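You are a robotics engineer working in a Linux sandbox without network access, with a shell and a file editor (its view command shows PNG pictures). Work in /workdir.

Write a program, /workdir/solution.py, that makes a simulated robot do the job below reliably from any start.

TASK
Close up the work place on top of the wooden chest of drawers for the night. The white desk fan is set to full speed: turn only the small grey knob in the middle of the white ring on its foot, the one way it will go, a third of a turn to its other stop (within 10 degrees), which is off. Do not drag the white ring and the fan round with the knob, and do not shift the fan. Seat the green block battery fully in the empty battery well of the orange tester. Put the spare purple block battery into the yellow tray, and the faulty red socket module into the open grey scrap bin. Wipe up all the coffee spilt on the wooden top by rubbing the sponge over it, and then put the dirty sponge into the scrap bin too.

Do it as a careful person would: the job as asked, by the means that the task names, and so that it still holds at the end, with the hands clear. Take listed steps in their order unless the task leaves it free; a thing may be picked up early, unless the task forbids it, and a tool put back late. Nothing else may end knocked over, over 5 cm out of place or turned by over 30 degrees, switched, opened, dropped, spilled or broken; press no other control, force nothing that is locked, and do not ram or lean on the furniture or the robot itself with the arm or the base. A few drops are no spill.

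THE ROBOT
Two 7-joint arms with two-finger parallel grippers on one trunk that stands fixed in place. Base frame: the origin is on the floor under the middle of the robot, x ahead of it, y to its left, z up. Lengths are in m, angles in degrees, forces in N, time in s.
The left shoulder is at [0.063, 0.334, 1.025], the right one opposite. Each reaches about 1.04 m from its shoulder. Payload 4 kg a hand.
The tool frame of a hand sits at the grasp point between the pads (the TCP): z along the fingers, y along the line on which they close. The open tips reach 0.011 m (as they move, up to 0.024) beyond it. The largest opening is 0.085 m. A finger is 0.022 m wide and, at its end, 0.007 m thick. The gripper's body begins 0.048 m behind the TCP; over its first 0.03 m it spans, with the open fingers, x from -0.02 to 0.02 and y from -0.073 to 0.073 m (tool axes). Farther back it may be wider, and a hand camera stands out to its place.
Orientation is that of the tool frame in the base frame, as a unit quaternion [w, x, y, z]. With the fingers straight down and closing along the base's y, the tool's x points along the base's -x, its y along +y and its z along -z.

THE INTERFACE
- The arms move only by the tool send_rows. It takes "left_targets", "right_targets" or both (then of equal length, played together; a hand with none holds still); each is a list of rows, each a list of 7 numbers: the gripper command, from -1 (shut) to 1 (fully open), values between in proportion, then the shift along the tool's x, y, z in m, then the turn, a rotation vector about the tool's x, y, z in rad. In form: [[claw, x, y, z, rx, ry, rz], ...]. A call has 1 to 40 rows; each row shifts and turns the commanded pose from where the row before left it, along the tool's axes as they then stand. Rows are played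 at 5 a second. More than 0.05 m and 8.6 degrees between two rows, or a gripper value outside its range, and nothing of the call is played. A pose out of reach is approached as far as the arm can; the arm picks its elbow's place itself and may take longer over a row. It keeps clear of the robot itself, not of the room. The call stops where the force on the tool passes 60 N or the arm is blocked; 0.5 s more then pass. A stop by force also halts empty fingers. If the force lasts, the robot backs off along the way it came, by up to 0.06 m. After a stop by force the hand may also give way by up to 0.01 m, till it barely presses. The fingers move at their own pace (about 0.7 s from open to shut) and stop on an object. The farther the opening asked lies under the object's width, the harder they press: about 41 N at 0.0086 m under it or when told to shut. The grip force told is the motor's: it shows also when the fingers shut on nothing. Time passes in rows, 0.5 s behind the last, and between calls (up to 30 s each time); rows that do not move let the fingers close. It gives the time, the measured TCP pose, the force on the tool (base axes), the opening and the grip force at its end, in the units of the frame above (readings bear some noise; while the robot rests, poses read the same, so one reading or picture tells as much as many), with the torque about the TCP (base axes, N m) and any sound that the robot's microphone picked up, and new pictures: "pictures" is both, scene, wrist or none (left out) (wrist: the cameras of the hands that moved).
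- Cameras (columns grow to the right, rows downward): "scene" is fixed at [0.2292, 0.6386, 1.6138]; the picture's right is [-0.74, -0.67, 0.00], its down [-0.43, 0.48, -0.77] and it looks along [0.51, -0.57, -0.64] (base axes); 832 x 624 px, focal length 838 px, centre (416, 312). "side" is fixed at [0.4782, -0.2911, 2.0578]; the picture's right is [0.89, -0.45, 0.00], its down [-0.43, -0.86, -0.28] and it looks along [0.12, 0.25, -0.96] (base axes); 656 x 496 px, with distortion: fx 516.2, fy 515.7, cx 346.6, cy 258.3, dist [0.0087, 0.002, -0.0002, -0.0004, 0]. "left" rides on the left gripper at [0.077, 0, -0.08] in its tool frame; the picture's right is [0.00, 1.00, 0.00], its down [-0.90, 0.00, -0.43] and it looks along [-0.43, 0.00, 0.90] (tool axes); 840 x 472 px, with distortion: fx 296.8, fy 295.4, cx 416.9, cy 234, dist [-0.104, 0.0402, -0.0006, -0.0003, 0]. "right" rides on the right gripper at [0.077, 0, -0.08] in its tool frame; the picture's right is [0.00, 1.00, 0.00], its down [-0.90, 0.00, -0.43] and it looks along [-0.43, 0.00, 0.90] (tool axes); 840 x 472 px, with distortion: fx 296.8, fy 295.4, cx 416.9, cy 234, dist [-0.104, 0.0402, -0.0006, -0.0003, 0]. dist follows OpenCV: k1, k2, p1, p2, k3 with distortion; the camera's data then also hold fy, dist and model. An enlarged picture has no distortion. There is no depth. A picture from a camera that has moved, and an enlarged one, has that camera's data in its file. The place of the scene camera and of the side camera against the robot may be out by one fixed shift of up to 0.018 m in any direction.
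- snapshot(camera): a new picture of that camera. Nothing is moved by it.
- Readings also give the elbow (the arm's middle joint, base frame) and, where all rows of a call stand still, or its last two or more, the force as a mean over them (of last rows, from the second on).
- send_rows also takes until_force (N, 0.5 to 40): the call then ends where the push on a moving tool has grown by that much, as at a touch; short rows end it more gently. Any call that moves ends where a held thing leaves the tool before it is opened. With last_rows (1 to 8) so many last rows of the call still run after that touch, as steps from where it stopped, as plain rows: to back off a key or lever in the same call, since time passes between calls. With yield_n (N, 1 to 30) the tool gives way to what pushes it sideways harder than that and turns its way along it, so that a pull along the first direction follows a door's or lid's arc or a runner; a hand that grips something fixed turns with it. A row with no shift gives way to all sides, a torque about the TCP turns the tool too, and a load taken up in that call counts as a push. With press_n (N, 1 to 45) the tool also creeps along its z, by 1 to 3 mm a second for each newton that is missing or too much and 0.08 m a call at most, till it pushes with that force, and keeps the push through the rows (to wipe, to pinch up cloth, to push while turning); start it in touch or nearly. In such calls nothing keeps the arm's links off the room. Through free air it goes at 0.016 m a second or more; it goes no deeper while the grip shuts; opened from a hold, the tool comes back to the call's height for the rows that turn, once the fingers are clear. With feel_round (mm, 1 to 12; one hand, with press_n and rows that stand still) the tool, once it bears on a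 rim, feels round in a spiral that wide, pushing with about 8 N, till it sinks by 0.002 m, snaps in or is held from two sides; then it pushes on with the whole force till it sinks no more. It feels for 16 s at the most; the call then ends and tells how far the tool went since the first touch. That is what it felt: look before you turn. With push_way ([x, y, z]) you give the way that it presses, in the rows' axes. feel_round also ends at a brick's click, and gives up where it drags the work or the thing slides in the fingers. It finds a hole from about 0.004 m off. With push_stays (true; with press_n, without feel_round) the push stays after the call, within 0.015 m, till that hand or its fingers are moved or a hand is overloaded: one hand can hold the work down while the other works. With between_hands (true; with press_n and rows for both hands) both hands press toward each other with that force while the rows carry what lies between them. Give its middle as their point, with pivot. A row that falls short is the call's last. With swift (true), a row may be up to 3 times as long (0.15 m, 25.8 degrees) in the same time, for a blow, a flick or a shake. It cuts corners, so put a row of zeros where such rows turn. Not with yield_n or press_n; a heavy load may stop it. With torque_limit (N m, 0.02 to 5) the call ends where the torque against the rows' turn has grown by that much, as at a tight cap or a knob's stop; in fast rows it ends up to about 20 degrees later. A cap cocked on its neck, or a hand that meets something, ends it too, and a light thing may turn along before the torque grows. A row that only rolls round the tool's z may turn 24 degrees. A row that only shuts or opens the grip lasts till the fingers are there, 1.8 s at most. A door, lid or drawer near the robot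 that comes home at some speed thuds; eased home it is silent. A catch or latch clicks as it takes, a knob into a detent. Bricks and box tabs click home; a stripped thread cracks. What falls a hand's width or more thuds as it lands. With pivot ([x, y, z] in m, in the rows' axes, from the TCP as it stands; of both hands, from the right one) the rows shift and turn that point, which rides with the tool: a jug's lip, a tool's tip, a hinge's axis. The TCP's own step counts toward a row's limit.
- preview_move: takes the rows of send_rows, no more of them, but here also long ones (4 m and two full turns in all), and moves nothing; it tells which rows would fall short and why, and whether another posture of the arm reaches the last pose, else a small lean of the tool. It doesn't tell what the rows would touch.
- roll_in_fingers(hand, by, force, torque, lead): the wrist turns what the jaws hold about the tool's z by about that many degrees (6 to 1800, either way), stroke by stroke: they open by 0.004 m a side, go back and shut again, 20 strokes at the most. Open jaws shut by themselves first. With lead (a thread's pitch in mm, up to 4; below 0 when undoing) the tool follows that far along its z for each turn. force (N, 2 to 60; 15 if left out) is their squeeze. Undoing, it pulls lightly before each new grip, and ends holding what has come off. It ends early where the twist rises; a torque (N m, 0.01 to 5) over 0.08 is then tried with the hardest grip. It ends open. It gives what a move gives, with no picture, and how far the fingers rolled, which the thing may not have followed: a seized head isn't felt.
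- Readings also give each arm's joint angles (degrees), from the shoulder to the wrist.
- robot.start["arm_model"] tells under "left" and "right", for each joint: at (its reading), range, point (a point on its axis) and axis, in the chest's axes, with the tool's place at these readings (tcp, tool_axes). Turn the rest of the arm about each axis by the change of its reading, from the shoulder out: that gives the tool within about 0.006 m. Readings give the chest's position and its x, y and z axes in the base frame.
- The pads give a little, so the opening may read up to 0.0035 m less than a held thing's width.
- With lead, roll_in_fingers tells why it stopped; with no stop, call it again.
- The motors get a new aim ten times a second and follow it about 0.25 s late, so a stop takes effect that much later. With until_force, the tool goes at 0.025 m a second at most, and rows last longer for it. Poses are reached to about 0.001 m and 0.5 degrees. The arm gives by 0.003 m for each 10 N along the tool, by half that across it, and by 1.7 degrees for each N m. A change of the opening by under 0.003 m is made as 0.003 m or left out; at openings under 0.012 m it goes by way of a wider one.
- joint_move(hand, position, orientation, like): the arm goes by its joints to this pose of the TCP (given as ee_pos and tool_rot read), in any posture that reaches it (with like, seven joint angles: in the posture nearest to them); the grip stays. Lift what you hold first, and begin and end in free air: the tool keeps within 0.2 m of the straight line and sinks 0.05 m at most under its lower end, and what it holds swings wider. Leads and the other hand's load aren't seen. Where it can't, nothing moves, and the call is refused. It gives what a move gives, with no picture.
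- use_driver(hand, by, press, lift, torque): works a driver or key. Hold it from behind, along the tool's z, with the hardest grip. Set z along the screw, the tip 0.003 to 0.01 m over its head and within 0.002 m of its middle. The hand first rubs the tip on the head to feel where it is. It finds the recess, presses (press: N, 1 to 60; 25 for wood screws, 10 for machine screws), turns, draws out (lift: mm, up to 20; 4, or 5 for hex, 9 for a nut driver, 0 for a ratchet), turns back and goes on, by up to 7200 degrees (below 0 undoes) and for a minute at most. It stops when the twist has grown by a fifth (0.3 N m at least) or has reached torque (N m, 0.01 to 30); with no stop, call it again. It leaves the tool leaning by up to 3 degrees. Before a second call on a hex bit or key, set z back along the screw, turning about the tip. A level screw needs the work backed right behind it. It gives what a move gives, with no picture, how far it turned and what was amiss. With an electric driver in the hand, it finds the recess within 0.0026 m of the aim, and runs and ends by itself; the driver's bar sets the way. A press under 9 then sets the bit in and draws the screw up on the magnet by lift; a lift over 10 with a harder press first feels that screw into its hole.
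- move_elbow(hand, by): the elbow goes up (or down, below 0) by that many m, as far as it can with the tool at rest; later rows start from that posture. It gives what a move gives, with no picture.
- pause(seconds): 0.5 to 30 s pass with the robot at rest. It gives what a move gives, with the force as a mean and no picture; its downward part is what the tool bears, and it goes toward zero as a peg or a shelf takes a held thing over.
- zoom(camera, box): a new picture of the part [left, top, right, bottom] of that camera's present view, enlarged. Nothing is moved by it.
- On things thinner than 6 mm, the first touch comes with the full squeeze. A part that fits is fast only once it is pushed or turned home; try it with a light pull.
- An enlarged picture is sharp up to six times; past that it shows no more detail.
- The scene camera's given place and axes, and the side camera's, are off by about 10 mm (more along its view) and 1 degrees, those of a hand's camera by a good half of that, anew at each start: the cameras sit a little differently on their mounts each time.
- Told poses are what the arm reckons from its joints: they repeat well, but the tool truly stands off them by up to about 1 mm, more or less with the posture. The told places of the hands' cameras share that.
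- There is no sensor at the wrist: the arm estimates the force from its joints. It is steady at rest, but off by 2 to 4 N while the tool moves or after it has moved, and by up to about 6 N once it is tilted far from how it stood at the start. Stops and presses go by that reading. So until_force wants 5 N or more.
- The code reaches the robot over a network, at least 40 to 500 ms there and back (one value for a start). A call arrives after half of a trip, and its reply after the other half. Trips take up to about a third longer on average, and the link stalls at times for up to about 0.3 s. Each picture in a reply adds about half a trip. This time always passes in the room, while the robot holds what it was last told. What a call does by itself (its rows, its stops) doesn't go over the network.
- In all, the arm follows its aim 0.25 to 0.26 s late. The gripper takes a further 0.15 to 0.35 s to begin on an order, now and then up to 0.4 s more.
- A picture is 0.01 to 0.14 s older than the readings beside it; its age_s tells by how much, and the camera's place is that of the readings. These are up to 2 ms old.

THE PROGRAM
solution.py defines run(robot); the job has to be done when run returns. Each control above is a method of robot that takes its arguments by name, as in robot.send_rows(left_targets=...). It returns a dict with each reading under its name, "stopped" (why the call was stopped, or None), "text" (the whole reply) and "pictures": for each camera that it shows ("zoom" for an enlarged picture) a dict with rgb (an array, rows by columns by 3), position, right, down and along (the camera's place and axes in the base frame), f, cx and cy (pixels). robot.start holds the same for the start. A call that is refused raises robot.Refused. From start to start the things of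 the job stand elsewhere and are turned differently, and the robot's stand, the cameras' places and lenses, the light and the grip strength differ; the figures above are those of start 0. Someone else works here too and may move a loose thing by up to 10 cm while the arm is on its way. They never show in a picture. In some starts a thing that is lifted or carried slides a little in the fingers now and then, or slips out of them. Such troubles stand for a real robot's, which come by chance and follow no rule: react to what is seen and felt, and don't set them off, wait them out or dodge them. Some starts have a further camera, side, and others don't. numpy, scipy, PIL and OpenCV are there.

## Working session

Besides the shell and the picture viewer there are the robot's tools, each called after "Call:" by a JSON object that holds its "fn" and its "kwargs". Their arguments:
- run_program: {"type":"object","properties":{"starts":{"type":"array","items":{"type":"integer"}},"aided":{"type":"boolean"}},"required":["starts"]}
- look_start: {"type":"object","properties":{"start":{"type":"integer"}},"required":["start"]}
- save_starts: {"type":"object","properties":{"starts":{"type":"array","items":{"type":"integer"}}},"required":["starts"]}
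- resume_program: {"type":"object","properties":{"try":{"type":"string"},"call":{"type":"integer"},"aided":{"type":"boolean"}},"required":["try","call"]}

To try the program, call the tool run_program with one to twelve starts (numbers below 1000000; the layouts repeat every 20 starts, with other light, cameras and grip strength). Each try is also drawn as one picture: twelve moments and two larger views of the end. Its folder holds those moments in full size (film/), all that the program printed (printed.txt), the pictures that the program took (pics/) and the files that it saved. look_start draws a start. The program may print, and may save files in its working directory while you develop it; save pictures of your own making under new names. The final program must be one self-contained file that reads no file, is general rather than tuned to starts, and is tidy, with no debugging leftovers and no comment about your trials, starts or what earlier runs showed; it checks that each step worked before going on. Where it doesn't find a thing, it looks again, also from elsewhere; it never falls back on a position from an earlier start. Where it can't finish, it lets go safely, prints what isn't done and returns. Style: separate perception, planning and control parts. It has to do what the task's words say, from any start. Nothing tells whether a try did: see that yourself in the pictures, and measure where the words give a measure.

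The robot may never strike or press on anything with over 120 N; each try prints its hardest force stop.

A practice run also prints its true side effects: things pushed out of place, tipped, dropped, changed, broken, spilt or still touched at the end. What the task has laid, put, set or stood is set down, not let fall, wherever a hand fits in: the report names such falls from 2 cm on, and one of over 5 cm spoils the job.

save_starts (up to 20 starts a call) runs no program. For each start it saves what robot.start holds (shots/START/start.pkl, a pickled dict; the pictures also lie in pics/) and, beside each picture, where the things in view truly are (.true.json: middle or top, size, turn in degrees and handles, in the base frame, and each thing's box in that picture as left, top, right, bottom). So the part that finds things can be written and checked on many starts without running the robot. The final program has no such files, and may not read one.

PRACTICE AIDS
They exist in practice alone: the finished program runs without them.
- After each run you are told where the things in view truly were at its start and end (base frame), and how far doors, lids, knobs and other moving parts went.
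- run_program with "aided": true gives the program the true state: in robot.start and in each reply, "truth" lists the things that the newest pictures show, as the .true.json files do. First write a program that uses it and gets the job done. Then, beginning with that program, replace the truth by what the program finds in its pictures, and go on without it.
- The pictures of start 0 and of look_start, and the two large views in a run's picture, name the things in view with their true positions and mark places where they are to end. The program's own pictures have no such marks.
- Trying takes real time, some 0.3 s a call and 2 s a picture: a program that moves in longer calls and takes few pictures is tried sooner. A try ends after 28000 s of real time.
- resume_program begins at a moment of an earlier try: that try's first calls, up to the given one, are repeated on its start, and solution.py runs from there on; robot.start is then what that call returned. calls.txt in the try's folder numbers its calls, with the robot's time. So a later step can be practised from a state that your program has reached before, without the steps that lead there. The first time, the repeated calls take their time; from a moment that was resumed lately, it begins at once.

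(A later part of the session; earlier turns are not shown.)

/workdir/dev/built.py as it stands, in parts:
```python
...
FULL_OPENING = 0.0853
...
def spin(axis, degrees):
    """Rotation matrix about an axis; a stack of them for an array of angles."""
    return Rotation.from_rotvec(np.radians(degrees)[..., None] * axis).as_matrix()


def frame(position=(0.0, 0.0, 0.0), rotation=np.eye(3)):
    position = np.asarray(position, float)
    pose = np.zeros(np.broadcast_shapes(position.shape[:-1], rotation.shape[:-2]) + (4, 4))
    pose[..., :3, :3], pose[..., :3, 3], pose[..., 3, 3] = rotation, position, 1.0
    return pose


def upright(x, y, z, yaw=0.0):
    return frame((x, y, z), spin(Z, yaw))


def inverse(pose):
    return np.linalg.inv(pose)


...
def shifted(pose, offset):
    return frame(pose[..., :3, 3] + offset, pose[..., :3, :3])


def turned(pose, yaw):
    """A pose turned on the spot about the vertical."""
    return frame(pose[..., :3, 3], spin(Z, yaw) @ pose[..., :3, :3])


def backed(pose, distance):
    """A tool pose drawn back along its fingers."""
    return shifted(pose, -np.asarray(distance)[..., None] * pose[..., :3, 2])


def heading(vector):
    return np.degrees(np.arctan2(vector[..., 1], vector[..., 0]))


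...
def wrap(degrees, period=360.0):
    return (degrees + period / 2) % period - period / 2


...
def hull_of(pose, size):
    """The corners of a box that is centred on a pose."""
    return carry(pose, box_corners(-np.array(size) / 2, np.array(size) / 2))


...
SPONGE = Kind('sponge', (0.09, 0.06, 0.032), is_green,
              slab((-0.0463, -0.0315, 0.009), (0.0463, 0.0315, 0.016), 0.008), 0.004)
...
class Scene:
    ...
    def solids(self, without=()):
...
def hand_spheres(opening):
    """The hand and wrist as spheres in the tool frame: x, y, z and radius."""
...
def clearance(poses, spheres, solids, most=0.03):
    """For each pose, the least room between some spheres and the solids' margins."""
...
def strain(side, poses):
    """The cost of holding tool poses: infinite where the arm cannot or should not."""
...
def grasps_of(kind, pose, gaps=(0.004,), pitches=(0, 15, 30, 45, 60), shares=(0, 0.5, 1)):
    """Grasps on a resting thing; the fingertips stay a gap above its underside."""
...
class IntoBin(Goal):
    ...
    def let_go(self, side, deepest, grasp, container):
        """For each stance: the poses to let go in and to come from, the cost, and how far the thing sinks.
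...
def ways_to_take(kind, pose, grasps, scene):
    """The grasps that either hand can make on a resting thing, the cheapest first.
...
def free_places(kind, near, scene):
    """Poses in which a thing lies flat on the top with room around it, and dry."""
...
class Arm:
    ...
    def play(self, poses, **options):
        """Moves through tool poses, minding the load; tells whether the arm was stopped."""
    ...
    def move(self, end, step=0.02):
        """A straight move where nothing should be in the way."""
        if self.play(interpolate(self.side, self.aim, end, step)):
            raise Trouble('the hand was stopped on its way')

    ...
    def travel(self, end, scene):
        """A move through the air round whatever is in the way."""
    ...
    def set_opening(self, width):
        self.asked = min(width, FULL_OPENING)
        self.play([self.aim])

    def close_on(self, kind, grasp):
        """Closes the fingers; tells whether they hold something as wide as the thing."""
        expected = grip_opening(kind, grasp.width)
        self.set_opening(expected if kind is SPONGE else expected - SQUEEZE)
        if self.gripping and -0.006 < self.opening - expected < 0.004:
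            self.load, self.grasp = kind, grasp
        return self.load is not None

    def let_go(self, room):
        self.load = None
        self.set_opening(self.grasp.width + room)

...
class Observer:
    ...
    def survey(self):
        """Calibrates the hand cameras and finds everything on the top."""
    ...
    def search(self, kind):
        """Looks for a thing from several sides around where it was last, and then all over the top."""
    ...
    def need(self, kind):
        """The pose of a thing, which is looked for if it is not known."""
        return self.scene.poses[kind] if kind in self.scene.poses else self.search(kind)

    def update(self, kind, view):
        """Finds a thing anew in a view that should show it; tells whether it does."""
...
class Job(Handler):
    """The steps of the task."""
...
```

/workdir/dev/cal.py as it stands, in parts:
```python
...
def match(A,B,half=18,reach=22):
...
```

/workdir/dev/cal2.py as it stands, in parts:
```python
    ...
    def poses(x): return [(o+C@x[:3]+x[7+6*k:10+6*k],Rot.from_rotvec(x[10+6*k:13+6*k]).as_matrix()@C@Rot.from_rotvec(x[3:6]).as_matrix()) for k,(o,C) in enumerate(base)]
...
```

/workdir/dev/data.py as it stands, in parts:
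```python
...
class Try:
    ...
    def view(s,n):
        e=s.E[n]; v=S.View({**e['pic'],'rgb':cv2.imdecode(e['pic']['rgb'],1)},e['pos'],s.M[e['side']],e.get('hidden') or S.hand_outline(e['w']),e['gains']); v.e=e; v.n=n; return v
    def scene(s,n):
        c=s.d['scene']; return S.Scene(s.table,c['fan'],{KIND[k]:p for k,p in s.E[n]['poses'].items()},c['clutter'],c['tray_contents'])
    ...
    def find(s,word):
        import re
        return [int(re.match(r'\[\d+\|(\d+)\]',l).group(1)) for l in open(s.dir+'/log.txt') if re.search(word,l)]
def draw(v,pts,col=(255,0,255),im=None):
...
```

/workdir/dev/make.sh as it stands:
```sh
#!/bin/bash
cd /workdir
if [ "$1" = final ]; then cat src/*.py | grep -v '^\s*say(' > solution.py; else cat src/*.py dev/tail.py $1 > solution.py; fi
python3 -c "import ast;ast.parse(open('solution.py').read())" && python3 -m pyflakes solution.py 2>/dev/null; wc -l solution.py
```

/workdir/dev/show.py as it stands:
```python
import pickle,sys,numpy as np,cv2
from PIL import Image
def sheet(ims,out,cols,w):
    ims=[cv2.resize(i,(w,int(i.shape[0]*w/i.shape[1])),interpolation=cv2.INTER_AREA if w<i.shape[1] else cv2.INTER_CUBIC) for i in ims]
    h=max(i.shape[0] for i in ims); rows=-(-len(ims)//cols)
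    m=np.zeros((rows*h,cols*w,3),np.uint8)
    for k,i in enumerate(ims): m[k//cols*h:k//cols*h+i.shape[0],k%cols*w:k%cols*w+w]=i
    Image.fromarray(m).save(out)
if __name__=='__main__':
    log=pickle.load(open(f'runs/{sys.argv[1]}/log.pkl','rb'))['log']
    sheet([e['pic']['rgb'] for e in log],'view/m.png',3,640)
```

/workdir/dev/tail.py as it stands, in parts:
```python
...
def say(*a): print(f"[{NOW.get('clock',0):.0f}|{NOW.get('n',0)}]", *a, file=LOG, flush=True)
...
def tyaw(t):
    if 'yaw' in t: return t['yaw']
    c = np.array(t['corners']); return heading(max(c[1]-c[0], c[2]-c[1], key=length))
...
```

```bash
cd /workdir && sed -n 330,700p src/c_planning.py; grep -n "def fingertip" -A6 src/*.py; grep -n "SPONGE = " -A3 src/b2_things.py; ls dev/x_*
```

```text
def lift_way(tool):
    """The way out of a grasp: back along the fingers, and more upward the flatter they lie."""
    return np.array([*(-tool[:2, 2] * min(-2 * tool[2, 2], 1.0)), max(-tool[2, 2], 0.5)])


def working_spheres(kind, width, room):
    """The hand opened some room wider than a thing, and its tips once they have closed on it."""
    closed = hand_spheres(grip_opening(kind, width))
    return np.vstack([hand_spheres(min(width + room, FULL_OPENING)), closed[closed[:, 2] > closed[:, 2].max() - 0.008]])


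def take_costs(side, kind, poses, grasps, scene):
    """The cost of each grasp (columns) on a thing at each of some poses (rows)."""
    tools = poses[:, None] @ inverse(np.array([grasp.held for grasp in grasps]))
    flat, solids = tools.reshape(-1, 4, 4), scene.solids([kind])
    cost = np.maximum(strain(side, flat), strain(side, backed(flat, 0.03))).reshape(tools.shape[:2])
    cost[~np.isfinite(strain(side, within_reach(side, backed(flat, HOVER)))).reshape(cost.shape)] = np.inf
    widths = np.array([grasp.width for grasp in grasps])
    for width in set(widths):
        spheres = working_spheres(kind, width, grasps[0].room)
        for back in (0.0, 0.015, 0.035, HOVER):
            alive = np.isfinite(cost) & (widths == width)
            cost[alive] += tightness(clearance(backed(tools[alive], back), spheres, solids, 0.006)) / (1 + 99 * back)
    return cost + scene.misgivings(tools) + [grasp.cost for grasp in grasps]


def flat_releases(goal, side, grasps, places, place_costs, scene, rise):
    """For each grasp, the best of some places to lay the thing down in, coming from above."""
    releases, solids = [], scene.solids([goal.kind])
    for grasp in grasps:
        tools = places @ inverse(grasp.held)
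        cost = place_costs + scene.misgivings(tools) + np.maximum(strain(side, tools), strain(side, shifted(tools, rise * Z)))
        best = np.argsort(cost)[:40]
        best = best[np.isfinite(cost[best])]
        spheres = working_spheres(goal.kind, grasp.width, goal.room)
        for share in (0.0, 0.4, 1.0):
            cost[best] += tightness(clearance(shifted(tools[best], share * rise * Z), spheres, solids, 0.006)) / 2
            best = best[np.isfinite(cost[best])]
        k = best[cost[best].argmin()] if len(best) else None
        releases.append(None if k is None else Release(tools[k], shifted(tools[k], rise * Z), cost[k]))
    return releases


def lying(kind, grasps_from, xs, ys, level, yaws):
    """Poses of a thing that rests on the same face as in another pose."""
    x, y, yaw = (values.ravel() for values in np.meshgrid(xs, ys, yaws))
    rise = np.abs(grasps_from[2, :3]) @ kind.size / 2
    return frame(np.column_stack([x, y, np.full(len(x), level + rise)]), spin(Z, yaw) @ grasps_from[:3, :3])


def toppling(kind, places, pose):
    """Poses on an edge, between a pose and some flat places, from which a thing falls onto these."""
    tilted = places @ frame(rotation=spin(np.cross(pose[2, :3], places[:, 2, :3]), 40.0))
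    return shifted(tilted, (np.abs(tilted[:, 2:3, :3]) @ kind.size - kind.size[2]) / 2 * Z)


def settled(kind, pose):
    """The pose in which a thing comes to rest that is let go on an edge."""
    axis = np.abs(pose[2, :3]).argmax()
    rotation = Rotation.align_vectors([Z], [np.sign(pose[2, axis]) * pose[:3, axis]])[0].as_matrix() @ pose[:3, :3]
    return frame(pose[:3, 3] + (kind.size[axis] - np.abs(pose[2, :3]) @ kind.size) / 2 * Z, rotation)


class Goal:
    """Where a thing is to go: the grasps that suit it, and how it is let go there."""
    container, room, stand_off = None, RELEASE_ROOM, 0.06

    def __init__(self, kind):
        self.kind = kind

    def leeway(self, release):
        """How far above its release the hand may let go if it meets something on the way."""
        return 0.014

    def grasps(self, pose):
        return grasps_of(self.kind, pose)

    def releases(self, side, grasps, pose, scene):
        raise NotImplementedError


class IntoWell(Goal):
    container, room = TESTER, 0.006

    def grasps(self, pose):
        grasps = grasps_of(self.kind, pose, (0.0095,), (0, 7, 14), (0,)) if abs(pose[2, 2]) > 0.9 else []
        return [replace(grasp, cost=grasp.cost + 0.01 * (grasp.held[0, 0] > 0))
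                for grasp in grasps if grasp.width == self.kind.size[1]]

    def releases(self, side, grasps, pose, scene):
        rises = np.arange(0.007, 0.012, 0.0005)
        places = scene.poses[TESTER] @ WELL @ frame(rises[:, None] * Z, spin(X, 180.0 * (pose[2, 2] < 0)))
        return flat_releases(self, side, grasps, places, 0.9 * (rises - 0.009), scene, 0.025)


def way_into_well(well, place, sideways):
    """Poses of the battery that dip its flat end into the well, push it to the wall and level it."""
    edge = frame(np.array(BATTERY_SIZE) * (0.5, 0, -0.5))
    rim, flip = TESTER.size[2] - WELL_FLOOR, frame(rotation=well[:3, :3].T @ place[:3, :3])
    stages = [(-0.0025, rim + 0.004, 7.0), (-0.0025, rim - 0.003, 7.0), (0.0035, rim - 0.003, 7.0),
              (0.003, (place - well)[2, 3], 0.0)]
    return [well @ edge @ frame((ahead, sideways, rise), spin(Y, tilt)) @ inverse(edge) @ flip
            for ahead, rise, tilt in stages]


class IntoTray(Goal):
    container = TRAY

    def releases(self, side, grasps, pose, scene):
        tray = scene.poses[TRAY]
        places = tray @ lying(self.kind, pose, np.arange(-0.042, 0.043, 0.006), np.arange(-0.024, 0.025, 0.006),
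                              TRAY_FLOOR - TRAY.size[2] / 2, np.arange(0.0, 360.0, 15.0))
        beside = walls(tray, (*TRAY.size[:2], 0.1), (0.003, 0.003), 0.003)
        beside += [Solid(place, (*size[:2], 0.1), 0.003) for place, size in scene.tray_contents]
        room = clearance(places, box_spheres(frame(), self.kind.size), beside, 0.01)
        return flat_releases(self, side, grasps, places[room > 0], 0.5 * (0.01 - room[room > 0]), scene, 0.03)


class OntoTable(Goal):
    """A free spot of the top, where a thing is laid down to be taken anew."""

    def __init__(self, kind, places, costs):
        super().__init__(kind)
        self.places, self.costs = places, costs

    def releases(self, side, grasps, pose, scene):
        return flat_releases(self, side, grasps, self.places, self.costs, scene, 0.04)


class IntoBin(Goal):
    container, stand_off = BIN, 0.02

    def leeway(self, release):
        return max(0.042 - release.fall, 0.006)

    def releases(self, side, grasps, pose, scene):
        """Lowers the hand in many stances, then in more stances around the best of them."""
        random, solids, container = np.random.default_rng(0), scene.solids([self.kind, 'fan']), scene.poses[BIN]
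        azimuth = heading(container[:3, 3] - SHOULDER[side])
        releases = [None] * len(grasps)
        for width in {grasp.width for grasp in grasps}:
            group = [k for k, grasp in enumerate(grasps) if grasp.width == width]
            spheres = working_spheres(self.kind, width, self.room)
            stances = random.uniform((-0.06, -0.085, 0, 0, azimuth - 50), (0.06, 0.085, 360, 55, azimuth + 50), (6000, 5))
            for scatter in (1.0, 0.7, 0.4, 0.2, 0.1, 0.0):
                stances, deepest, efforts = self.lower(side, stances, spheres, solids, container)
                if not len(stances):
                    break
                seeds = []
                for k in group:
                    tools, entries, costs, falls = self.let_go(side, deepest, grasps[k], container)
                    costs += efforts + scene.misgivings(tools)
                    n = costs.argmin()
                    if costs[n] < (releases[k].cost if releases[k] else np.inf):
                        releases[k] = Release(tools[n], entries[n], costs[n], falls[n])
                    seeds += [(costs[m] + grasps[k].cost, m) for m in np.argsort(costs)[:2]]
                chosen = stances[list(dict.fromkeys(m for _, m in sorted(seeds)))[:24]]
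                noise = random.normal(0, scatter, (30, len(chosen), 5)) * (0.01, 0.02, 15, 5, 12)
                stances = np.vstack([chosen, *(chosen + noise)])
        return releases

    @staticmethod
    def lower(side, stances, spheres, solids, container):
        """How deep the hand gets in each stance: x and y in the bin, yaw, lean and its heading."""
        tools = tool_pose(carry(container, np.pad(stances[:, :2], ((0, 0), (0, 1)))), *stances[:, 2:].T)
        usable = np.isfinite(strain(side, shifted(tools, -0.03 * Z)))
        stances, tools = stances[usable], shifted(tools[usable], 0.1 * Z)
        moving, steps = np.arange(len(tools)), np.zeros(len(tools))
        for _ in range(14):
            room = clearance(tools[moving], spheres, solids, 0.04)
            moving, room = moving[room > 0.0005], room[room > 0.0005]
            tools[moving, 2, 3] -= np.maximum(room, 0.002)
            steps[moving] += 1
        effort = np.where(steps > 0, strain(side, tools), np.inf)
        return stances[np.isfinite(effort)], tools[np.isfinite(effort)], effort[np.isfinite(effort)]

    def let_go(self, side, deepest, grasp, container):
        """For each stance: the poses to let go in and to come from, the cost, and how far the thing sinks.

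        Where it would sink far, the hand uses up its margin from the rim.
        """
        floor, rim = container[2, 3] - BIN.size[2] / 2 + BIN_FLOOR, container[2, 3] + BIN.size[2] / 2
        lowest = hull_of(deepest @ grasp.held, self.kind.size)[..., 2:].min(axis=1)
        tools = shifted(deepest, np.maximum(floor + 0.002 - lowest, 0) * Z)
        entries = within_reach(side, shifted(deepest, (rim + 0.02 - lowest) * Z))
        corners, way = hull_of(tools @ grasp.held, self.kind.size), (entries - tools)[:, None, :3, 3]
        at_rim = corners + np.maximum(rim - corners[..., 2:], 0) / np.maximum(way[..., 2:], 1e-3) * way
        room = (BIN_INSIDE - np.abs(carry(inverse(container), np.hstack([corners, at_rim]))[..., :2])).min(axis=(1, 2))
        fall = corners[..., 2].mean(axis=1) - floor - min(self.kind.size) / 2
        cost = tightness(room - 0.002) + 0.5 * fall + 1.5 * np.maximum(fall - 0.015, 0)
        cost[length(wrist_offset(side, tools)) > REACH] = np.inf
        further = np.clip((fall - 0.028) / 2, 0, 0.005)
        return shifted(tools, -further[:, None] * Z), entries, cost, fall - further


class ForWiping(Goal):
    """The sponge is taken by its middle, so that it can be pressed flat on the top."""

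    def grasps(self, pose):
        return grasps_of(self.kind, pose, (0.009,), (0, 12, 24), (0,)) if abs(pose[2, 0]) < 0.1 else []

    def releases(self, side, grasps, pose, scene):
        releases, wet = [], scene.coffee[::4]
        for grasp in grasps:
            strokes, left = plan_strokes(side, grasp, pose, wet, scene, 0.014)
            cost = 0.1 * left / len(wet) + 0.002 * len(strokes)
            releases.append(Release(strokes[0][0], shifted(strokes[0][0], 0.03 * Z), cost) if strokes else None)
        return releases


def plan_strokes(side, grasp, pose, wet, scene, step=0.007):
    """Straight strokes (pairs of tool poses) that rub over wet points; also how many stay wet."""
    table, solids = scene.table, scene.solids([SPONGE, 'table'])
    spheres = np.vstack([hand_spheres(grip_opening(SPONGE, grasp.width)), box_spheres(grasp.held, SPONGE.size)])
    stance = spin(Z, -heading(pose[:, 0])) @ pose[:3, :3]
    half = np.abs(stance) @ SPONGE.size / 2
    rubbing = half[:2] * (0.8, 0.63)
    lanes = []
    for yaw in range(0, 360, 30):
        axes = spin(Z, yaw)
        local = wet @ axes
        us, vs = (np.arange(local[:, k].min() - 0.03, local[:, k].max() + 0.031, step) for k in (0, 1))
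        cells = np.stack(np.meshgrid(us, vs, [table.height + half[2]], indexing='ij'), -1)[:, :, 0]
        tools = frame(cells @ axes.T, axes @ stance) @ inverse(grasp.held)
        free = np.isfinite(strain(side, shifted(tools, 0.03 * Z).reshape(-1, 4, 4))).reshape(cells.shape[:2])
        free &= (cells @ axes.T)[..., 0] > table.low[0] + 0.025
        free[free] = clearance(shifted(tools[free], -0.003 * Z), spheres, solids, 0.008) > 0.005
        for way in (0, 1):
            for row in range(free.shape[1 - way]):
                line = np.take(free, row, axis=1 - way)
                edges = np.flatnonzero(np.diff(np.pad(line, 1).astype(int))).reshape(-1, 2)
                for first, last in edges[np.diff(edges)[:, 0] * step > 0.025]:
                    run = np.take(cells, row, axis=1 - way)[first:last]
                    offset = np.abs(local[:, :2] - np.clip(local, run[0], run[-1])[:, :2])
                    lanes.append(((offset < rubbing).all(axis=1), local[:, way], run[:, way],
                                  np.take(tools, row, axis=1 - way)[first:last], rubbing[way], offset[:, 1 - way]))
    strokes, left = [], np.ones(len(wet), bool)
    while lanes and left.any() and len(strokes) < 6:
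        def worth(lane):
            turning = abs(winding(side, lane[3][0]) - winding(side, strokes[-1][0])) if strokes else 0.0
            gained = (1 - 4 * lane[5])[lane[0] & left].sum()
            return gained * (1 - turning / 400) * (1 - min(30 * strain(side, lane[3][0]), 0.5))
        covered, position, run, tools, span, _ = max(
            sorted(lanes, key=lambda lane: -(lane[0] & left).sum())[:150], key=worth)
        if not (covered & left).any():
            break
        ends = position[covered & left].min() - 1.2 * span, position[covered & left].max() + 1.2 * span
        first, last = (np.abs(run - end).argmin() for end in ends)
        strokes.append((tools[first], tools[last]))
        left &= ~covered
    return strokes, left.sum()


def ways_to_take(kind, pose, grasps, scene):
    """The grasps that either hand can make on a resting thing, the cheapest first.

    Only where there is none does the hand open less, or come askew.
    """
    ways = []
    for skew, narrow in itertools.product((0, 12, 24), (False, True)) if grasps else ():
        tried = [replace(grasp, room=0.009, cost=grasp.cost + 0.006) for grasp in grasps] if narrow else grasps
        for side, turn in itertools.product(SIDES, {-skew, skew}):
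            costs = take_costs(side, kind, turned(pose, turn)[None], tried, scene)[0] + 0.001 * skew
            ways += [replace(grasp, cost=cost, side=side, skew=turn) for grasp, cost in zip(tried, costs) if cost < np.inf]
        if ways:
            break
    return sorted(ways, key=lambda grasp: grasp.cost)


def transfers(goal, grasps, pose, scene):
    """How each of some grasps brings a thing to a goal, the cheapest first."""
    found = []
    for side in SIDES:
        own = [grasp for grasp in grasps if grasp.side == side]
        found += [Transfer(grasp, release, goal)
                  for grasp, release in zip(own, goal.releases(side, own, pose, scene) if own else ()) if release]
    return sorted(found, key=lambda transfer: transfer.cost)


def free_places(kind, near, scene):
    """Poses in which a thing lies flat on the top with room around it, and dry."""
    table, solids = scene.table, scene.solids([kind, 'table'])
    xs, ys = table.low[0] + np.arange(0.06, 0.27, 0.035), np.arange(table.low[1] + 0.2, table.high[1] - 0.2, 0.035)
    spots = lying(kind, frame(), xs, ys, table.height, [0.0])
    room = clearance(spots, np.array([[0, 0, 0, kind.size[0] / 2]]), solids, 0.05)
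    if len(scene.coffee):
        apart = length(spots[:, None, :2, 3] - scene.coffee[::3, :2]).min(axis=1)
        room = np.minimum(room, 4 * (apart - kind.size[0] / 2 - 0.005))
    order = np.argsort(-np.minimum(room, 0.04) + 0.03 * length(spots[:, :3, 3] - near))
    chosen = []
    for k in order[room[order] > 0.008]:
        if all(length(spots[k, :3, 3] - other[:3, 3]) > 0.06 for other in chosen):
            chosen.append(spots[k])
    return np.array([spot @ upright(0, 0, 0, yaw) for spot in chosen[:8] for yaw in range(0, 360, 20)]).reshape(-1, 4, 4)


def set_downs(kind, rested, scene, grasps):
    """Transfers that lay a thing on a free spot, on the face on which it rested."""
    places = free_places(kind, rested[:3, 3], scene)
    rise = np.abs(rested[2, :3]) @ kind.size / 2 - kind.size[2] / 2
    return transfers(OntoTable(kind, places @ frame(rise * Z, rested[:3, :3]), 0.0), grasps, rested, scene)


def plan_set_down(kind, rested, scene, grasp):
    found = set_downs(kind, rested, scene, [grasp])
    if not found:
        raise Trouble(f'no place was found to lay the {kind.name} down')
    return found[0]


def plan_transfer(goal, pose, scene, holding=None, may_regrasp=True):
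    """Brings a thing to its goal, or first to a free spot where it can be taken better.

    pose tells how the thing rests, or rested before it was taken with the grasp in holding.
    """
    def options(grasps):
        return [replace(holding, cost=0.0)] if holding else ways_to_take(kind, pose, grasps, scene)

    kind = goal.kind
    direct = transfers(goal, options(goal.grasps(pose)), pose, scene)[:1]
    if direct and (not may_regrasp or direct[0].cost < REGRASP_COST):
        return direct[0]
    flat = pose if abs(pose[2, 2]) > 0.9 else upright(*pose[:3, 3])
    ideal = transfers(goal, [replace(grasp, side=side) for grasp in goal.grasps(flat) for side in SIDES], flat, scene)[:12]
    places = free_places(kind, pose[:3, 3], scene) @ frame(rotation=spin(X, 180.0 * (flat[2, 2] < 0)))
    staged = []
    if ideal and len(places):
        onward = np.min([take_costs(way.grasp.side, kind, places, [way.grasp], scene)[:, 0]
                         + way.release.cost for way in ideal], axis=0)
        grasps = grasps_of(kind, pose, (0.004, 0.008))
        if flat is not pose:
            places = toppling(kind, np.vstack([places, places @ frame(rotation=spin(X, 180.0))]), pose)
            onward = np.concatenate([onward, onward + REGRASP_COST])
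            grasps = [grasp for grasp in grasps if (places @ inverse(grasp.held))[:, 2, 2].min() < -0.75]
        staged = transfers(OntoTable(kind, places, onward + REGRASP_COST), options(grasps)[:40], pose, scene)
    found = direct + staged or set_downs(kind, pose, scene, options(grasps_of(kind, pose))[:10])
    return min(found, key=lambda transfer: transfer.cost, default=None)


# ---- Touching and turning ----

def plan_touches(points, scene):
    """The hand, and its poses, whose shut fingertips touch two points with one edge."""
    options, spheres = [], hand_spheres(0.0)
    for side, half_turn, pitch in itertools.product(SIDES, (0, 180), (-16, -8, 8, 16)):
        rotation = spin(Z, heading(points[1] - points[0]) + half_turn) @ FINGERS_DOWN @ spin(Y, pitch)
        edge = rotation @ (-0.011 * np.sign(rotation[2, 0]), 0.0, fingertip(0.0))
        tools = frame(points - edge, rotation)
        raised = shifted(tools, 0.022 * Z)
        cost = np.maximum(strain(side, tools), strain(side, raised)).max() + 2e-4 * abs(pitch)
        options.append((cost + tightness(clearance(shifted(tools, 0.005 * Z), spheres, scene.solids([GREEN]))).max(), side, tools))
    cost, side, tools = min(options, key=lambda option: option[0])
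    if cost == np.inf:
        raise Trouble('the battery in the well cannot be reached')
    return side, tools


def at_knob(centre, way, back=0.0):
    """The tool pose, almost level and under the fan's head, in which the pads lie beside the knob."""
    return backed(tool_pose(centre + 0.017 * Z, way + 180, 68, way), 0.012 + back)


def round_knob(start, centre, way, back=0.0):
    """Poses that swing the hand round the knob's axis till it points a way."""
    now = heading(start[:, 2])
    ways = now + np.linspace(0, wrap(way - now), int(abs(wrap(way - now)) / 3) + 2)[1:]
    poses = np.array([at_knob(centre, step, back) for step in ways])
    return shifted(poses, np.linspace(start[:3, 3] - at_knob(centre, now, back)[:3, 3], np.zeros(3), len(ways) + 1)[1:])
src/a_geometry.py:142:def fingertip(opening):
src/a_geometry.py-143-    """How far the fingertips reach beyond the TCP at an opening."""
src/a_geometry.py-144-    return np.sqrt(0.05715 ** 2 - (opening / 2 - 0.006) ** 2) - 0.03285
src/a_geometry.py-145-
src/a_geometry.py-146-
src/a_geometry.py-147-def wrist_offset(side, pose):
src/a_geometry.py-148-    return pose[..., :3, 3] - WRIST_TO_TCP * pose[..., :3, 2] - SHOULDER[side]
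69:SPONGE = Kind('sponge', (0.09, 0.06, 0.032), is_green,
70-              slab((-0.0463, -0.0315, 0.009), (0.0463, 0.0315, 0.016), 0.008), 0.004)
71:OVERTURNED_SPONGE = replace(SPONGE, colour=is_foam, outline=slab((-0.046, -0.031, -0.016), (0.046, 0.031, 0.016), 0.008))
72-TRAY = Kind('tray', (0.12, 0.09, 0.016), is_yellow,
73-            slab((-0.06, -0.045, -0.008), (0.06, 0.045, 0.008), 0.008), 0.004)
74-TESTER = Kind('tester', (0.13, 0.096, 0.035), with_panel,
dev/x_k.py
dev/x_res.py
dev/x_side.py
dev/x_snag.py
dev/x_sq.py
dev/x_sq2.py
dev/x_tmp.py
```

```bash
cd /workdir && cat > dev/x_sq3.py <<'E'

def sp(robot, arm):
    robot.snapshot(camera=arm.side); t = TRUTH['sponge'][0]
    return upright(*t['centre'], tyaw(t))
GAPS = (0.009, 0.011, 0.007, 0.013, 0.010, 0.008, 0.016, 0.012)
def _run(robot):
    job = Job(robot); job.survey(); scene = job.scene; arm = job.arms['left']
    rnd = np.random.default_rng(int(abs(scene.fan[0, 3]) * 1e7) % 1000)
    pose = job.need(SPONGE); home = free_places(SPONGE, pose[:3, 3], scene)[0][:3, 3]
    for k in range(MODES):
        mode = 'AB'[(k + k // 8) % 2]; depth = GAPS[k % 8]
        scene.poses[SPONGE] = pose
        ways = [g for g in ways_to_take(SPONGE, pose, grasps_of(SPONGE, pose, (depth,), (0,), (0,)), scene) if g.side == 'left' and g.width > 0.05]
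        if not ways: say('NO WAY'); return
        g = ways[0]
        arm.asked = 0.074; arm.travel(backed(g.tool(pose), 0.04), scene); arm.move(g.tool(pose), 0.01)
        if not arm.close_on(SPONGE, g): say('MISS', arm.opening); return
        high = arm.pose[2, 3]
        del scene.poses[SPONGE]
        arm.move(shifted(arm.aim, 0.03 * Z), 0.01)
        for _ in range(300):
            tilt, roll, gap = rnd.uniform(10, 25), rnd.uniform(-5, 5), rnd.choice([0.002, 0.008])
            place = frame(home, pose[:3, :3]) @ frame(rotation=spin(Y, tilt * rnd.choice([-1, 1])) @ spin(X, roll))
            place = shifted(place, (scene.table.height + gap - hull_of(place, SPONGE.size)[:, 2].min()) * Z)
            tool = place @ inverse(g.held); two = np.array([tool, shifted(tool, 0.05 * Z)])
            if np.isfinite(strain('left', two)).all() and clearance(two, hand_spheres(0.072), scene.solids()).min() > 0.001: break
        else: tool = g.tool(pose); two = np.array([tool, shifted(tool, 0.05 * Z)]); tilt = roll = gap = 0
        arm.travel(shifted(tool, 0.02 * Z), scene); arm.move(tool, 0.006)
        wait = rnd.choice([0, 20])
        if wait: arm.readings.update(robot.pause(seconds=float(wait)))
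        inside = (inverse(arm.pose) @ sp(robot, arm))[:3, 3] * 1000
        if mode == 'B': arm.let_go(0.002); arm.readings.update(robot.pause(seconds=0.5))
        arm.let_go(0.011); arm.readings.update(robot.pause(seconds=0.5)); arm.move(two[1], 0.012)
        pose = sp(robot, arm); snag = pose[2, 3] > 0.875
        say('RESULT', mode, 'SNAG' if snag else 'free', 'depth', depth, 'tcp', round(high, 4), 'in', inside.round(1), 'wait', wait, round(pose[2, 3], 3), 'tilt', round(tilt), round(roll), 'gap', gap)
        if snag:
            flat = frame(home, pose[:3, :3]) ; flat = turned(flat, 180 * (abs(wrap(heading(flat[:, 0]) - heading(place[:, 0]))) > 90)) @ inverse(g.held)
            def regrip(): arm.move(tool, 0.012); arm.set_opening(0.05); arm.set_opening(0.071); arm.move(two[1], 0.012)
            def dip(): arm.move(shifted(flat, -0.005 * Z), 0.01); arm.move(shifted(flat, 0.05 * Z), 0.012)
            for name, act in (('dip', dip), ('regrip', regrip), ('open', lambda: arm.set_opening(FULL_OPENING)),
                              ('shake', lambda: arm.play([shifted(arm.aim, d * Z) for d in (0.04, 0, 0.04, 0, 0.04, 0)], swift=True)),
                              ('wait', lambda: arm.readings.update(robot.pause(seconds=20)))):
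                act(); pose = sp(robot, arm); say('TRY', name, round(pose[2, 3], 3))
                if pose[2, 3] < 0.862: break
            else: return
        if abs(pose[2, 3] - 0.856) > 0.003: say('ODD'); return
MODES = 16
E
dev/make.sh dev/x_sq3.py
```

```text
2596 solution.py
```

Call:
{"fn": "run_program", "kwargs": {"starts": [213,216], "aided": true}}

```text
start 213: the program ran to its end; ended at 142 s after 76 calls; force stops 0; side effects: sponge was laid on the spill, not wiped over it; picture: runs/032_start213/film.png
truly, at the start (base frame, m): desk fan speed dial middle [0.697, -0.363, 0.887], turned to 120.0 degrees (shut 0.0, open 120.0); block battery middle [0.668, -0.175, 0.848], turned -19.0 degrees; battery well top [0.681, -0.065, 0.86], turned 180.0 degrees; block battery middle [0.742, -0.187, 0.848], turned -18.0 degrees; parts tray middle [0.84, -0.02, 0.848], turned -90.0 degrees; socket module middle [0.655, 0.079, 0.849], turned 106.0 degrees; scrap bin middle [0.868, 0.231, 0.902], turned -6.0 degrees; sponge middle [0.687, 0.357, 0.856]; desk fan vanes middle [0.724, -0.371, 1.105], turned to 48397.1 degrees (shut 0.0, open 180.0); tester switch middle [0.624, -0.024, 0.881], slid to 0.0 (shut 0.0, open 0.016); continuity tester middle [0.65, -0.04, 0.861], turned 180.0 degrees; desk fan middle [0.765, -0.382, 1.039], turned -105.0 degrees
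truly, at the end (base frame, m): desk fan speed dial middle [0.697, -0.363, 0.887], turned to 120.0 degrees (shut 0.0, open 120.0); block battery middle [0.668, -0.175, 0.848], turned -19.0 degrees; battery well top [0.681, -0.065, 0.86], turned 180.0 degrees; block battery middle [0.742, -0.187, 0.848], turned -18.0 degrees; parts tray middle [0.84, -0.02, 0.848], turned -90.0 degrees; socket module middle [0.655, 0.079, 0.849], turned 106.0 degrees; scrap bin middle [0.868, 0.231, 0.902], turned -6.0 degrees; sponge middle [0.708, 0.36, 0.856]; kitchen scale tare button middle [0.584, 0.465, 0.859], slid to -0.0 (shut 0.0, open 0.002); kitchen scale middle [0.67, 0.52, 0.849], turned -90.0 degrees; desk fan vanes middle [0.724, -0.371, 1.105], turned to 645050.3 degrees (shut 0.0, open 180.0); top left drawer unit drawer middle [0.698, 0.344, 0.675], slid to 0.0 (shut 0.0, open 0.353); desk fan middle [0.765, -0.382, 1.039], turned -105.0 degrees; brass terminal screw middle [0.655, 0.096, 0.858], turned to 0.0 degrees (shut 0.0, open 720.0); silver terminal screw middle [0.664, 0.064, 0.858], turned to 0.0 degrees (shut 0.0, open 720.0); tester switch middle [0.624, -0.024, 0.881], slid to 0.0 (shut 0.0, open 0.016)
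truly, parts that move: desk fan speed dial turns from 0 (shut) to 120 (open) degrees: 120 at the start, 120 to 120 on the way, 120 at the end; desk fan vanes turns from 0 (shut) to 180 (open) degrees: 48397.1 at the start, 48397.1 to 645050 on the way, 645050 at the end; tester switch slides from 0 (shut) to 16 (open) mm: 0 at the start, 0 to 0 on the way, 0 at the end; kitchen scale tare button slides from 0 (shut) to 2 (open) mm: -0 at the start, -0 to -0 on the way, -0 at the end; brass terminal screw turns from 0 (shut) to 720 (open) degrees: 0 at the start, 0 to 0 on the way, 0 at the end; silver terminal screw turns from 0 (shut) to 720 (open) degrees: 0 at the start, 0 to 0 on the way, 0 at the end; top left drawer unit drawer slides from 0 (shut) to 353 (open) mm: 0 at the start, 0 to 0 on the way, 0 at the end; top right drawer unit drawer slides from 0 (shut) to 353 (open) mm: 0 at the start, 0 to 0 on the way, 0 at the end
in go
    self.follow(route(self.side, self.aim, goal, self.spheres(), scene.solids([self.load]), beyond)[1:])
    ~~~~~~~~~~~^^^^^^^^^^^^^^^^^^^^^^^^^^^^^^^^^^^^^^^^^^^^^^^^^^^^^^^^^^^^^^^^^^^^^^^^^^^^^^^^^^^^^^^^^
  File "solution.py", line 1813, in follow
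    self.sweep(poses[1:] or poses)
    ~~~~~~~~~~^^^^^^^^^^^^^^^^^^^^
  File "solution.py", line 1820, in sweep
    if self.play(poses[:count]):
       ~~~~~~~~~^^^^^^^^^^^^^^^
  File "solution.py", line 1772, in play
    raise Slipped(f'the {kind.name} slipped out of the fingers')
<run_path>.Slipped: the sponge slipped out of the fingers

start 216: the program ran to its end; ended at 446 s after 266 calls; force stops 0; side effects: none; picture: runs/032_start216/film.png
truly, at the start (base frame, m): desk fan speed dial middle [0.697, -0.413, 0.887], turned to 120.0 degrees (shut 0.0, open 120.0); block battery middle [0.579, -0.288, 0.848], turned -99.0 degrees; battery well top [0.681, -0.115, 0.86], turned 180.0 degrees; block battery middle [0.703, -0.209, 0.848], turned 9.0 degrees; parts tray middle [0.84, -0.07, 0.848], turned -90.0 degrees; socket module middle [0.839, 0.035, 0.849], turned 44.0 degrees; scrap bin middle [0.892, 0.216, 0.902], turned 3.0 degrees; sponge middle [0.668, 0.289, 0.856]; tester switch middle [0.624, -0.074, 0.881], slid to 0.0 (shut 0.0, open 0.016)
truly, at the end (base frame, m): desk fan speed dial middle [0.697, -0.413, 0.887], turned to 120.0 degrees (shut 0.0, open 120.0); block battery middle [0.579, -0.288, 0.848], turned -99.0 degrees; battery well top [0.681, -0.115, 0.86], turned 180.0 degrees; block battery middle [0.703, -0.209, 0.848], turned 9.0 degrees; parts tray middle [0.84, -0.07, 0.848], turned -90.0 degrees; socket module middle [0.839, 0.035, 0.849], turned 44.0 degrees; scrap bin middle [0.892, 0.216, 0.902], turned 3.0 degrees; sponge middle [0.672, 0.303, 0.856]; kitchen scale tare button middle [0.584, 0.415, 0.859], slid to -0.0 (shut 0.0, open 0.002); kitchen scale middle [0.67, 0.47, 0.849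], turned -90.0 degrees; desk fan vanes middle [0.724, -0.421, 1.105], turned to 1948760.2 degrees (shut 0.0, open 180.0); top left drawer unit drawer middle [0.698, 0.294, 0.675], slid to 0.0 (shut 0.0, open 0.353); desk fan middle [0.765, -0.432, 1.039], turned -105.0 degrees; tester switch middle [0.624, -0.074, 0.881], slid to 0.0 (shut 0.0, open 0.016); continuity tester middle [0.65, -0.09, 0.861], turned 180.0 degrees; top right drawer unit drawer middle [0.697, -0.294, 0.675], slid to 0.0 (shut 0.0, open 0.353)
truly, parts that move: desk fan speed dial turns from 0 (shut) to 120 (open) degrees: 120 at the start, 120 to 120 on the way, 120 at the end; tester switch slides from 0 (shut) to 16 (open) mm: 0 at the start, 0 to 0 on the way, 0 at the end; desk fan vanes turns from 0 (shut) to 180 (open) degrees: 109282 at the start, 109282 to 1.94876e+06 on the way, 1.94876e+06 at the end; kitchen scale tare button slides from 0 (shut) to 2 (open) mm: -0 at the start, -0 to -0 on the way, -0 at the end; top left drawer unit drawer slides from 0 (shut) to 353 (open) mm: 0 at the start, 0 to 0 on the way, 0 at the end; silver terminal screw turns from 0 (shut) to 720 (open) degrees: 0 at the start, 0 to 0 on the way, 0 at the end; brass terminal screw turns from 0 (shut) to 720 (open) degrees: 0 at the start, 0 to 0 on the way, 0 at the end; top right drawer unit drawer slides from 0 (shut) to 353 (open) mm: 0 at the start, 0 to 0 on the way, 0 at the end
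```

```bash
cd /workdir && for d in runs/032_*; do echo $d; grep -hE 'RESULT|TRY|ODD|MISS|NO WAY|Error' $d/log.txt; done
```

```text
runs/032_start213
[89|50] RESULT A free depth 0.009 tcp 0.8713 in [-1.5  0.  17.3] wait 0 0.856 tilt 20 -2 gap 0.002
[131|68] RESULT B free depth 0.011 tcp 0.8737 in [-0.3 -0.2 19.8] wait 20 0.856 tilt 22 -5 gap 0.008
runs/032_start216
[74|43] RESULT A free depth 0.009 tcp 0.8717 in [ 0.   0.5 17.6] wait 0 0.856 tilt 20 -2 gap 0.002
[111|60] RESULT B free depth 0.011 tcp 0.8726 in [-0.1  0.2 18.8] wait 20 0.856 tilt 22 4 gap 0.002
[126|74] RESULT A free depth 0.007 tcp 0.8701 in [-0.1  0.3 16.4] wait 0 0.856 tilt 21 0 gap 0.008
[142|89] RESULT B free depth 0.013 tcp 0.8754 in [ 0.1  0.5 22.3] wait 0 0.856 tilt 10 4 gap 0.008
[156|102] RESULT A free depth 0.01 tcp 0.8727 in [ 0.1  0.1 19.3] wait 0 0.856 tilt 21 -3 gap 0.002
[192|118] RESULT B free depth 0.008 tcp 0.8697 in [ 0.7  0.1 15.5] wait 20 0.856 tilt 12 2 gap 0.002
[227|133] RESULT A free depth 0.016 tcp 0.8783 in [ 0.1  0.5 24.4] wait 20 0.856 tilt 19 -1 gap 0.002
[264|149] RESULT B free depth 0.012 tcp 0.8747 in [-0.5  0.1 21.3] wait 20 0.856 tilt 20 2 gap 0.008
[301|165] RESULT B free depth 0.009 tcp 0.8716 in [-0.2  0.2 18.4] wait 20 0.856 tilt 16 -4 gap 0.008
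[337|181] RESULT A free depth 0.011 tcp 0.874 in [-0.5  0.2 20.2] wait 20 0.856 tilt 15 0 gap 0.008
[352|196] RESULT B free depth 0.007 tcp 0.869 in [ 0.5 -0.1 15.7] wait 0 0.856 tilt 24 -1 gap 0.008
[366|209] RESULT A free depth 0.013 tcp 0.8752 in [-0.3 -0.  20.9] wait 0 0.856 tilt 19 -2 gap 0.002
[382|224] RESULT B free depth 0.01 tcp 0.8722 in [ 0.6  0.1 18.2] wait 0 0.856 tilt 23 -3 gap 0.008
[396|237] RESULT A free depth 0.008 tcp 0.8707 in [ 0.3 -0.1 16.3] wait 0 0.856 tilt 23 -4 gap 0.002
[432|253] RESULT B free depth 0.016 tcp 0.8784 in [ 0.  -0.1 25.1] wait 20 0.856 tilt 12 0 gap 0.008
[446|266] RESULT A free depth 0.012 tcp 0.8744 in [ 0.5 -0.  20.7] wait 0 0.856 tilt 11 -1 gap 0.002
```

```bash
cd /workdir/dev && cat > t32.py <<'E'
from data import *
import re
for d in sorted(glob.glob('/workdir/runs/02[2-9]_*')):
    try: L=open(d+'/log.txt').read().split('\n')
    except: continue
    k=[i for i,l in enumerate(L) if '===== put the sponge' in l]
    if not k: continue
    L=L[k[0]:]; T=Try(d[-12:]); plan=None
    for i,l in enumerate(L):
        if '] plan' in l: plan=l.split('] ')[1]
        if '] release True' in l and 'IntoBin' in plan:
            n=int(re.match(r'\[\d+\|(\d+)\]',l).group(1)); m=min([e for e in T.E if e>n],default=None)
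            st=[]
            for l2 in L[i+1:]:
                if 'stirred' in l2: st.append(int(l2.split()[-1]))
                if '] after' in l2: aft=re.search(r"'centre': \[(.*?)\]",l2); break
            if not st: continue
            v=T.view(m); R=v.tool[:3,:3]
            print(T.name,re.sub(r'.*IntoBin ','',plan)[:34],'roll',round(np.degrees(np.arcsin(R[2,1]))),'pitch',round(np.degrees(np.arcsin(R[2,0]))),'after z',aft and aft.group(1).split(', ')[2],'n',len(st),st[:5])
E
python3 t32.py
```

```text
022_start181 left w60 p30 sk0 L38 c10 f13 at [0 roll 25 pitch 27 after z 0.875 n 2 [4490, 0]
022_start182 left w60 p45 sk0 L46 c48 f30 at [0 roll 0 pitch -46 after z 0.896 n 1 [0]
022_start183 left w60 p15 sk0 L40 c48 f30 at [0 roll 0 pitch 39 after z 0.86 n 2 [6611, 0]
022_start184 left w60 p24 sk0 L29 c5 f10 at [0. roll 17 pitch 23 after z 0.875 n 3 [1126, 477, 199]
022_start186 left w60 p45 sk0 L46 c51 f30 at [0 roll 0 pitch -45 after z 0.891 n 1 [0]
022_start187 left w60 p0 sk0 L29 c57 f33 at [0. roll 4 pitch 28 after z 0.86 n 7 [1234, 519, 662, 750, 7103]
022_start189 left w60 p0 sk0 L15 c13 f15 at [0. roll 8 pitch 12 after z 1.003 n 20 [1406, 839, 1675, 855, 850]
022_start190 left w60 p15 sk0 L39 c48 f30 at [0 roll 0 pitch 39 after z 1.03 n 8 [503, 408, 330, 623, 1569]Traceback (most recent call last):
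  File "/workdir/dev/t32.py", line 8, in <module>
    L=L[k[0]:]; T=Try(d[-12:]); plan=None
                  ~~~^^^^^^^^^
  File "/workdir/dev/data.py", line 33, in __init__
    s.E={e['n']:e for e in d['pics']}; s.table=S.Table(**d['scene']['table']); s.name=s.dir[-12:]
                                                         ~~~~~~~~~~^^^^^^^^^
TypeError: 'NoneType' object is not subscriptable
```

```bash
cd /workdir/dev && sed -i "s/02\[2-9\]_/02[2679]_/" t32.py && python3 t32.py; grep -n "def sponge_stirred" -B32 -A22 ../src/b2_things.py
```

```text
022_start181 left w60 p30 sk0 L38 c10 f13 at [0 roll 25 pitch 27 after z 0.875 n 2 [4490, 0]
022_start182 left w60 p45 sk0 L46 c48 f30 at [0 roll 0 pitch -46 after z 0.896 n 1 [0]
022_start183 left w60 p15 sk0 L40 c48 f30 at [0 roll 0 pitch 39 after z 0.86 n 2 [6611, 0]
022_start184 left w60 p24 sk0 L29 c5 f10 at [0. roll 17 pitch 23 after z 0.875 n 3 [1126, 477, 199]
022_start186 left w60 p45 sk0 L46 c51 f30 at [0 roll 0 pitch -45 after z 0.891 n 1 [0]
022_start187 left w60 p0 sk0 L29 c57 f33 at [0. roll 4 pitch 28 after z 0.86 n 7 [1234, 519, 662, 750, 7103]
022_start189 left w60 p0 sk0 L15 c13 f15 at [0. roll 8 pitch 12 after z 1.003 n 20 [1406, 839, 1675, 855, 850]
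022_start190 left w60 p15 sk0 L39 c48 f30 at [0 roll 0 pitch 39 after z 1.03 n 8 [503, 408, 330, 623, 1569]
363-            pose, misfit = refine(kind, clear, guesses)
364-            hollow = max(hollowness(kind, pose, clear) - (0.0 if kind is BIN else 0.35), 0.0)
365-            results.append((pose, misfit + 0.01 * hollow + 0.0004 * (face is not faces[0])))
366-    pose, misfit = min(results, key=lambda result: result[1], default=(None, np.inf))
367-    if misfit < kind.tolerance:
368-        return sharpen(kind, tell_ends(kind, pose, views), views)
369-    return locate(OVERTURNED_SPONGE, views, table, others, True) if tumbled and kind is SPONGE else None
370-
371-
372-def relocate(kind, views, table, others, pose):
373-    """The pose of a thing that still lies about as expected, or else None."""
374-    kind = OVERTURNED_SPONGE if kind is SPONGE and pose[2, 2] < 0.9 else kind
375-    sights = unblocked(sights_of(kind, views, table, others), pose[:3, 3], others)
376-    found, misfit = refine(kind, sights, [pose], (0.008, 0.005))
377-    say('   relocate', kind.name, round(misfit * 1000, 1), delta(found, pose))
378-    if misfit > kind.tolerance or differ(found, pose, 0.012, 15.0):
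379-        return None
380-    return pose if kind is BIN else sharpen(kind, tell_ends(kind, found, views) if kind is GREEN else found, views)
381-
382-
383-def lies_in_bin(kind, view, pose):
384-    """Whether a view shows a thing's colour low down in the bin."""
385-    half = np.array(BIN.size) / 2
386-    opening, bottom = (view.region(carry(pose, box_corners((*-half[:2], low), (*half[:2], high))))
387-                       for low, high in ((half[2], half[2]), (-half[2], 0.0)))
388-    coloured = is_red(view) & (view.sat > 0.4) & (view.val > 0.1) if kind is MODULE else is_sponge(view)
389-    pixels = cv2.erode((opening & bottom & coloured & (view.open > 0)).astype(np.uint8), np.ones((3, 3))).sum()
390-    area = pixels * (length(pose[:3, 3] - half[2] * Z - view.eye) / view.focal[0]) ** 2
391-    say('   in bin', kind.name, round(area / (kind.size[1] * kind.size[2]), 2))
392-    return area > 0.25 * kind.size[1] * kind.size[2]
393-
394-
395:def sponge_stirred(before, after):
396-    """Whether the sponge lies differently in two views from one place."""
397-    changed = (is_sponge(before) ^ is_sponge(after)) & (before.open > 0) & (after.open > 0)
398-    say('   stirred', cv2.erode(changed.astype(np.uint8), np.ones((5, 5))).sum())
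399-    return cv2.erode(changed.astype(np.uint8), np.ones((5, 5))).sum() > 250
400-
401-
402-def slid(held, moves):
403-    """A held thing's pose after it has slid along x and z and turned between the pads."""
404-    pad = frame(0.012 * Z)
405-    return pad @ frame(moves * (1, 0, 1), spin(Y, 1500 * moves[..., 1])) @ inverse(pad) @ held
406-
407-
408-def find_held(kind, before, held, view):
409-    """A thing's pose in the tool frame, by matching its face against a view from when it was taken."""
410-    inside = [(0.004 - side / 2, side / 2 - 0.002) for side in kind.size[:2]]
411-    face = level_grid(np.sign((before.tool @ held)[2, 2]) * kind.size[2] / 2, 0.0006, inside)
412-
413-    def patterns(source, moves):
414-        points = carry(source.tool @ slid(held, moves), face.reshape(-1, 3))
415-        grey = np.log(source.sample(source.colour, points).mean(axis=-1) + 10).reshape(-1, *face.shape[:2])
416-        fine = (grey - gaussian_filter(grey, (0, 4, 4))).reshape(len(moves), -1)
417-        return fine / (length(fine)[:, None] + 1e-9)Traceback (most recent call last):
  File "/workdir/dev/t32.py", line 8, in <module>
    L=L[k[0]:]; T=Try(d[-12:]); plan=None
                  ~~~^^^^^^^^^
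  File "/workdir/dev/data.py", line 33, in __init__
    s.E={e['n']:e for e in d['pics']}; s.table=S.Table(**d['scene']['table']); s.name=s.dir[-12:]
                                                         ~~~~~~~~~~^^^^^^^^^
TypeError: 'NoneType' object is not subscriptable
```

```bash
cd /workdir/dev && sed -i "s/L=L\[k\[0\]:\]; T=Try(d\[-12:\]); plan=None/L=L[k[0]:]; plan=None\n    try: T=Try(d[-12:])\n    except Exception: continue/" t32.py && python3 t32.py | tail -n +9
```

```text
022_start194 left w60 p45 sk0 L45 c49 f30 at [0 roll 0 pitch -46 after z 0.876 n 1 [0]
022_start197 left w60 p0 sk0 L27 c39 f26 at [0. roll -8 pitch -26 after z 0.878 n 1 [0]
022_start198 left w60 p12 sk0 L18 c26 f24 at [0 roll 4 pitch 18 after z 1.004 n 20 [517, 669, 611, 417, 497]
029_start220 left w60 p0 sk0 L22 c22 f20 at [0. roll -8 pitch -20 after z 1.002 n 2 [1580, 0]
029_start221 left w60 p30 sk0 L36 c11 f15 at [0 roll 25 pitch 24 after z 0.875 n 2 [821, 24]
029_start225 left w60 p24 sk0 L19 c24 f23 at [0 roll -1 pitch 19 after z 0.868 n 2 [2962, 0]
029_start228 left w60 p0 sk0 L31 c8 f15 at [0.8 roll 31 pitch 0 after z 0.875 n 1 [0]
029_start229 left w60 p0 sk0 L16 c14 f16 at [0. roll 9 pitch 13 after z 0.86 n 12 [2648, 810, 2948, 814, 872]
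029_start230 left w60 p15 sk0 L39 c48 f30 at [0 roll 1 pitch 39 after z 0.86 n 2 [6810, 0]
029_start231 left w60 p12 sk0 L27 c51 f32 at [0 roll 4 pitch 26 after z 0.86 n 2 [9105, 2]
029_start232 left w60 p45 sk0 L45 c48 f30 at [0 roll 0 pitch -45 after z 0.891 n 1 [0]
029_start233 left w60 p15 sk0 L28 c14 f12 at [0 roll -2 pitch 28 after z 0.974 n 3 [809, 571, 12]
029_start235 left w60 p15 sk0 L27 c12 f11 at [0 roll 0 pitch 27 after z 0.973 n 2 [6518, 39]
029_start238 left w60 p12 sk0 L22 c7 f11 at [0. roll -18 pitch -12 after z 0.87 n 1 [0]
029_start239 left w60 p60 sk0 L25 c42 f27 at [0 roll 1 pitch 25 after z 0.879 n 2 [7032, 0]
```

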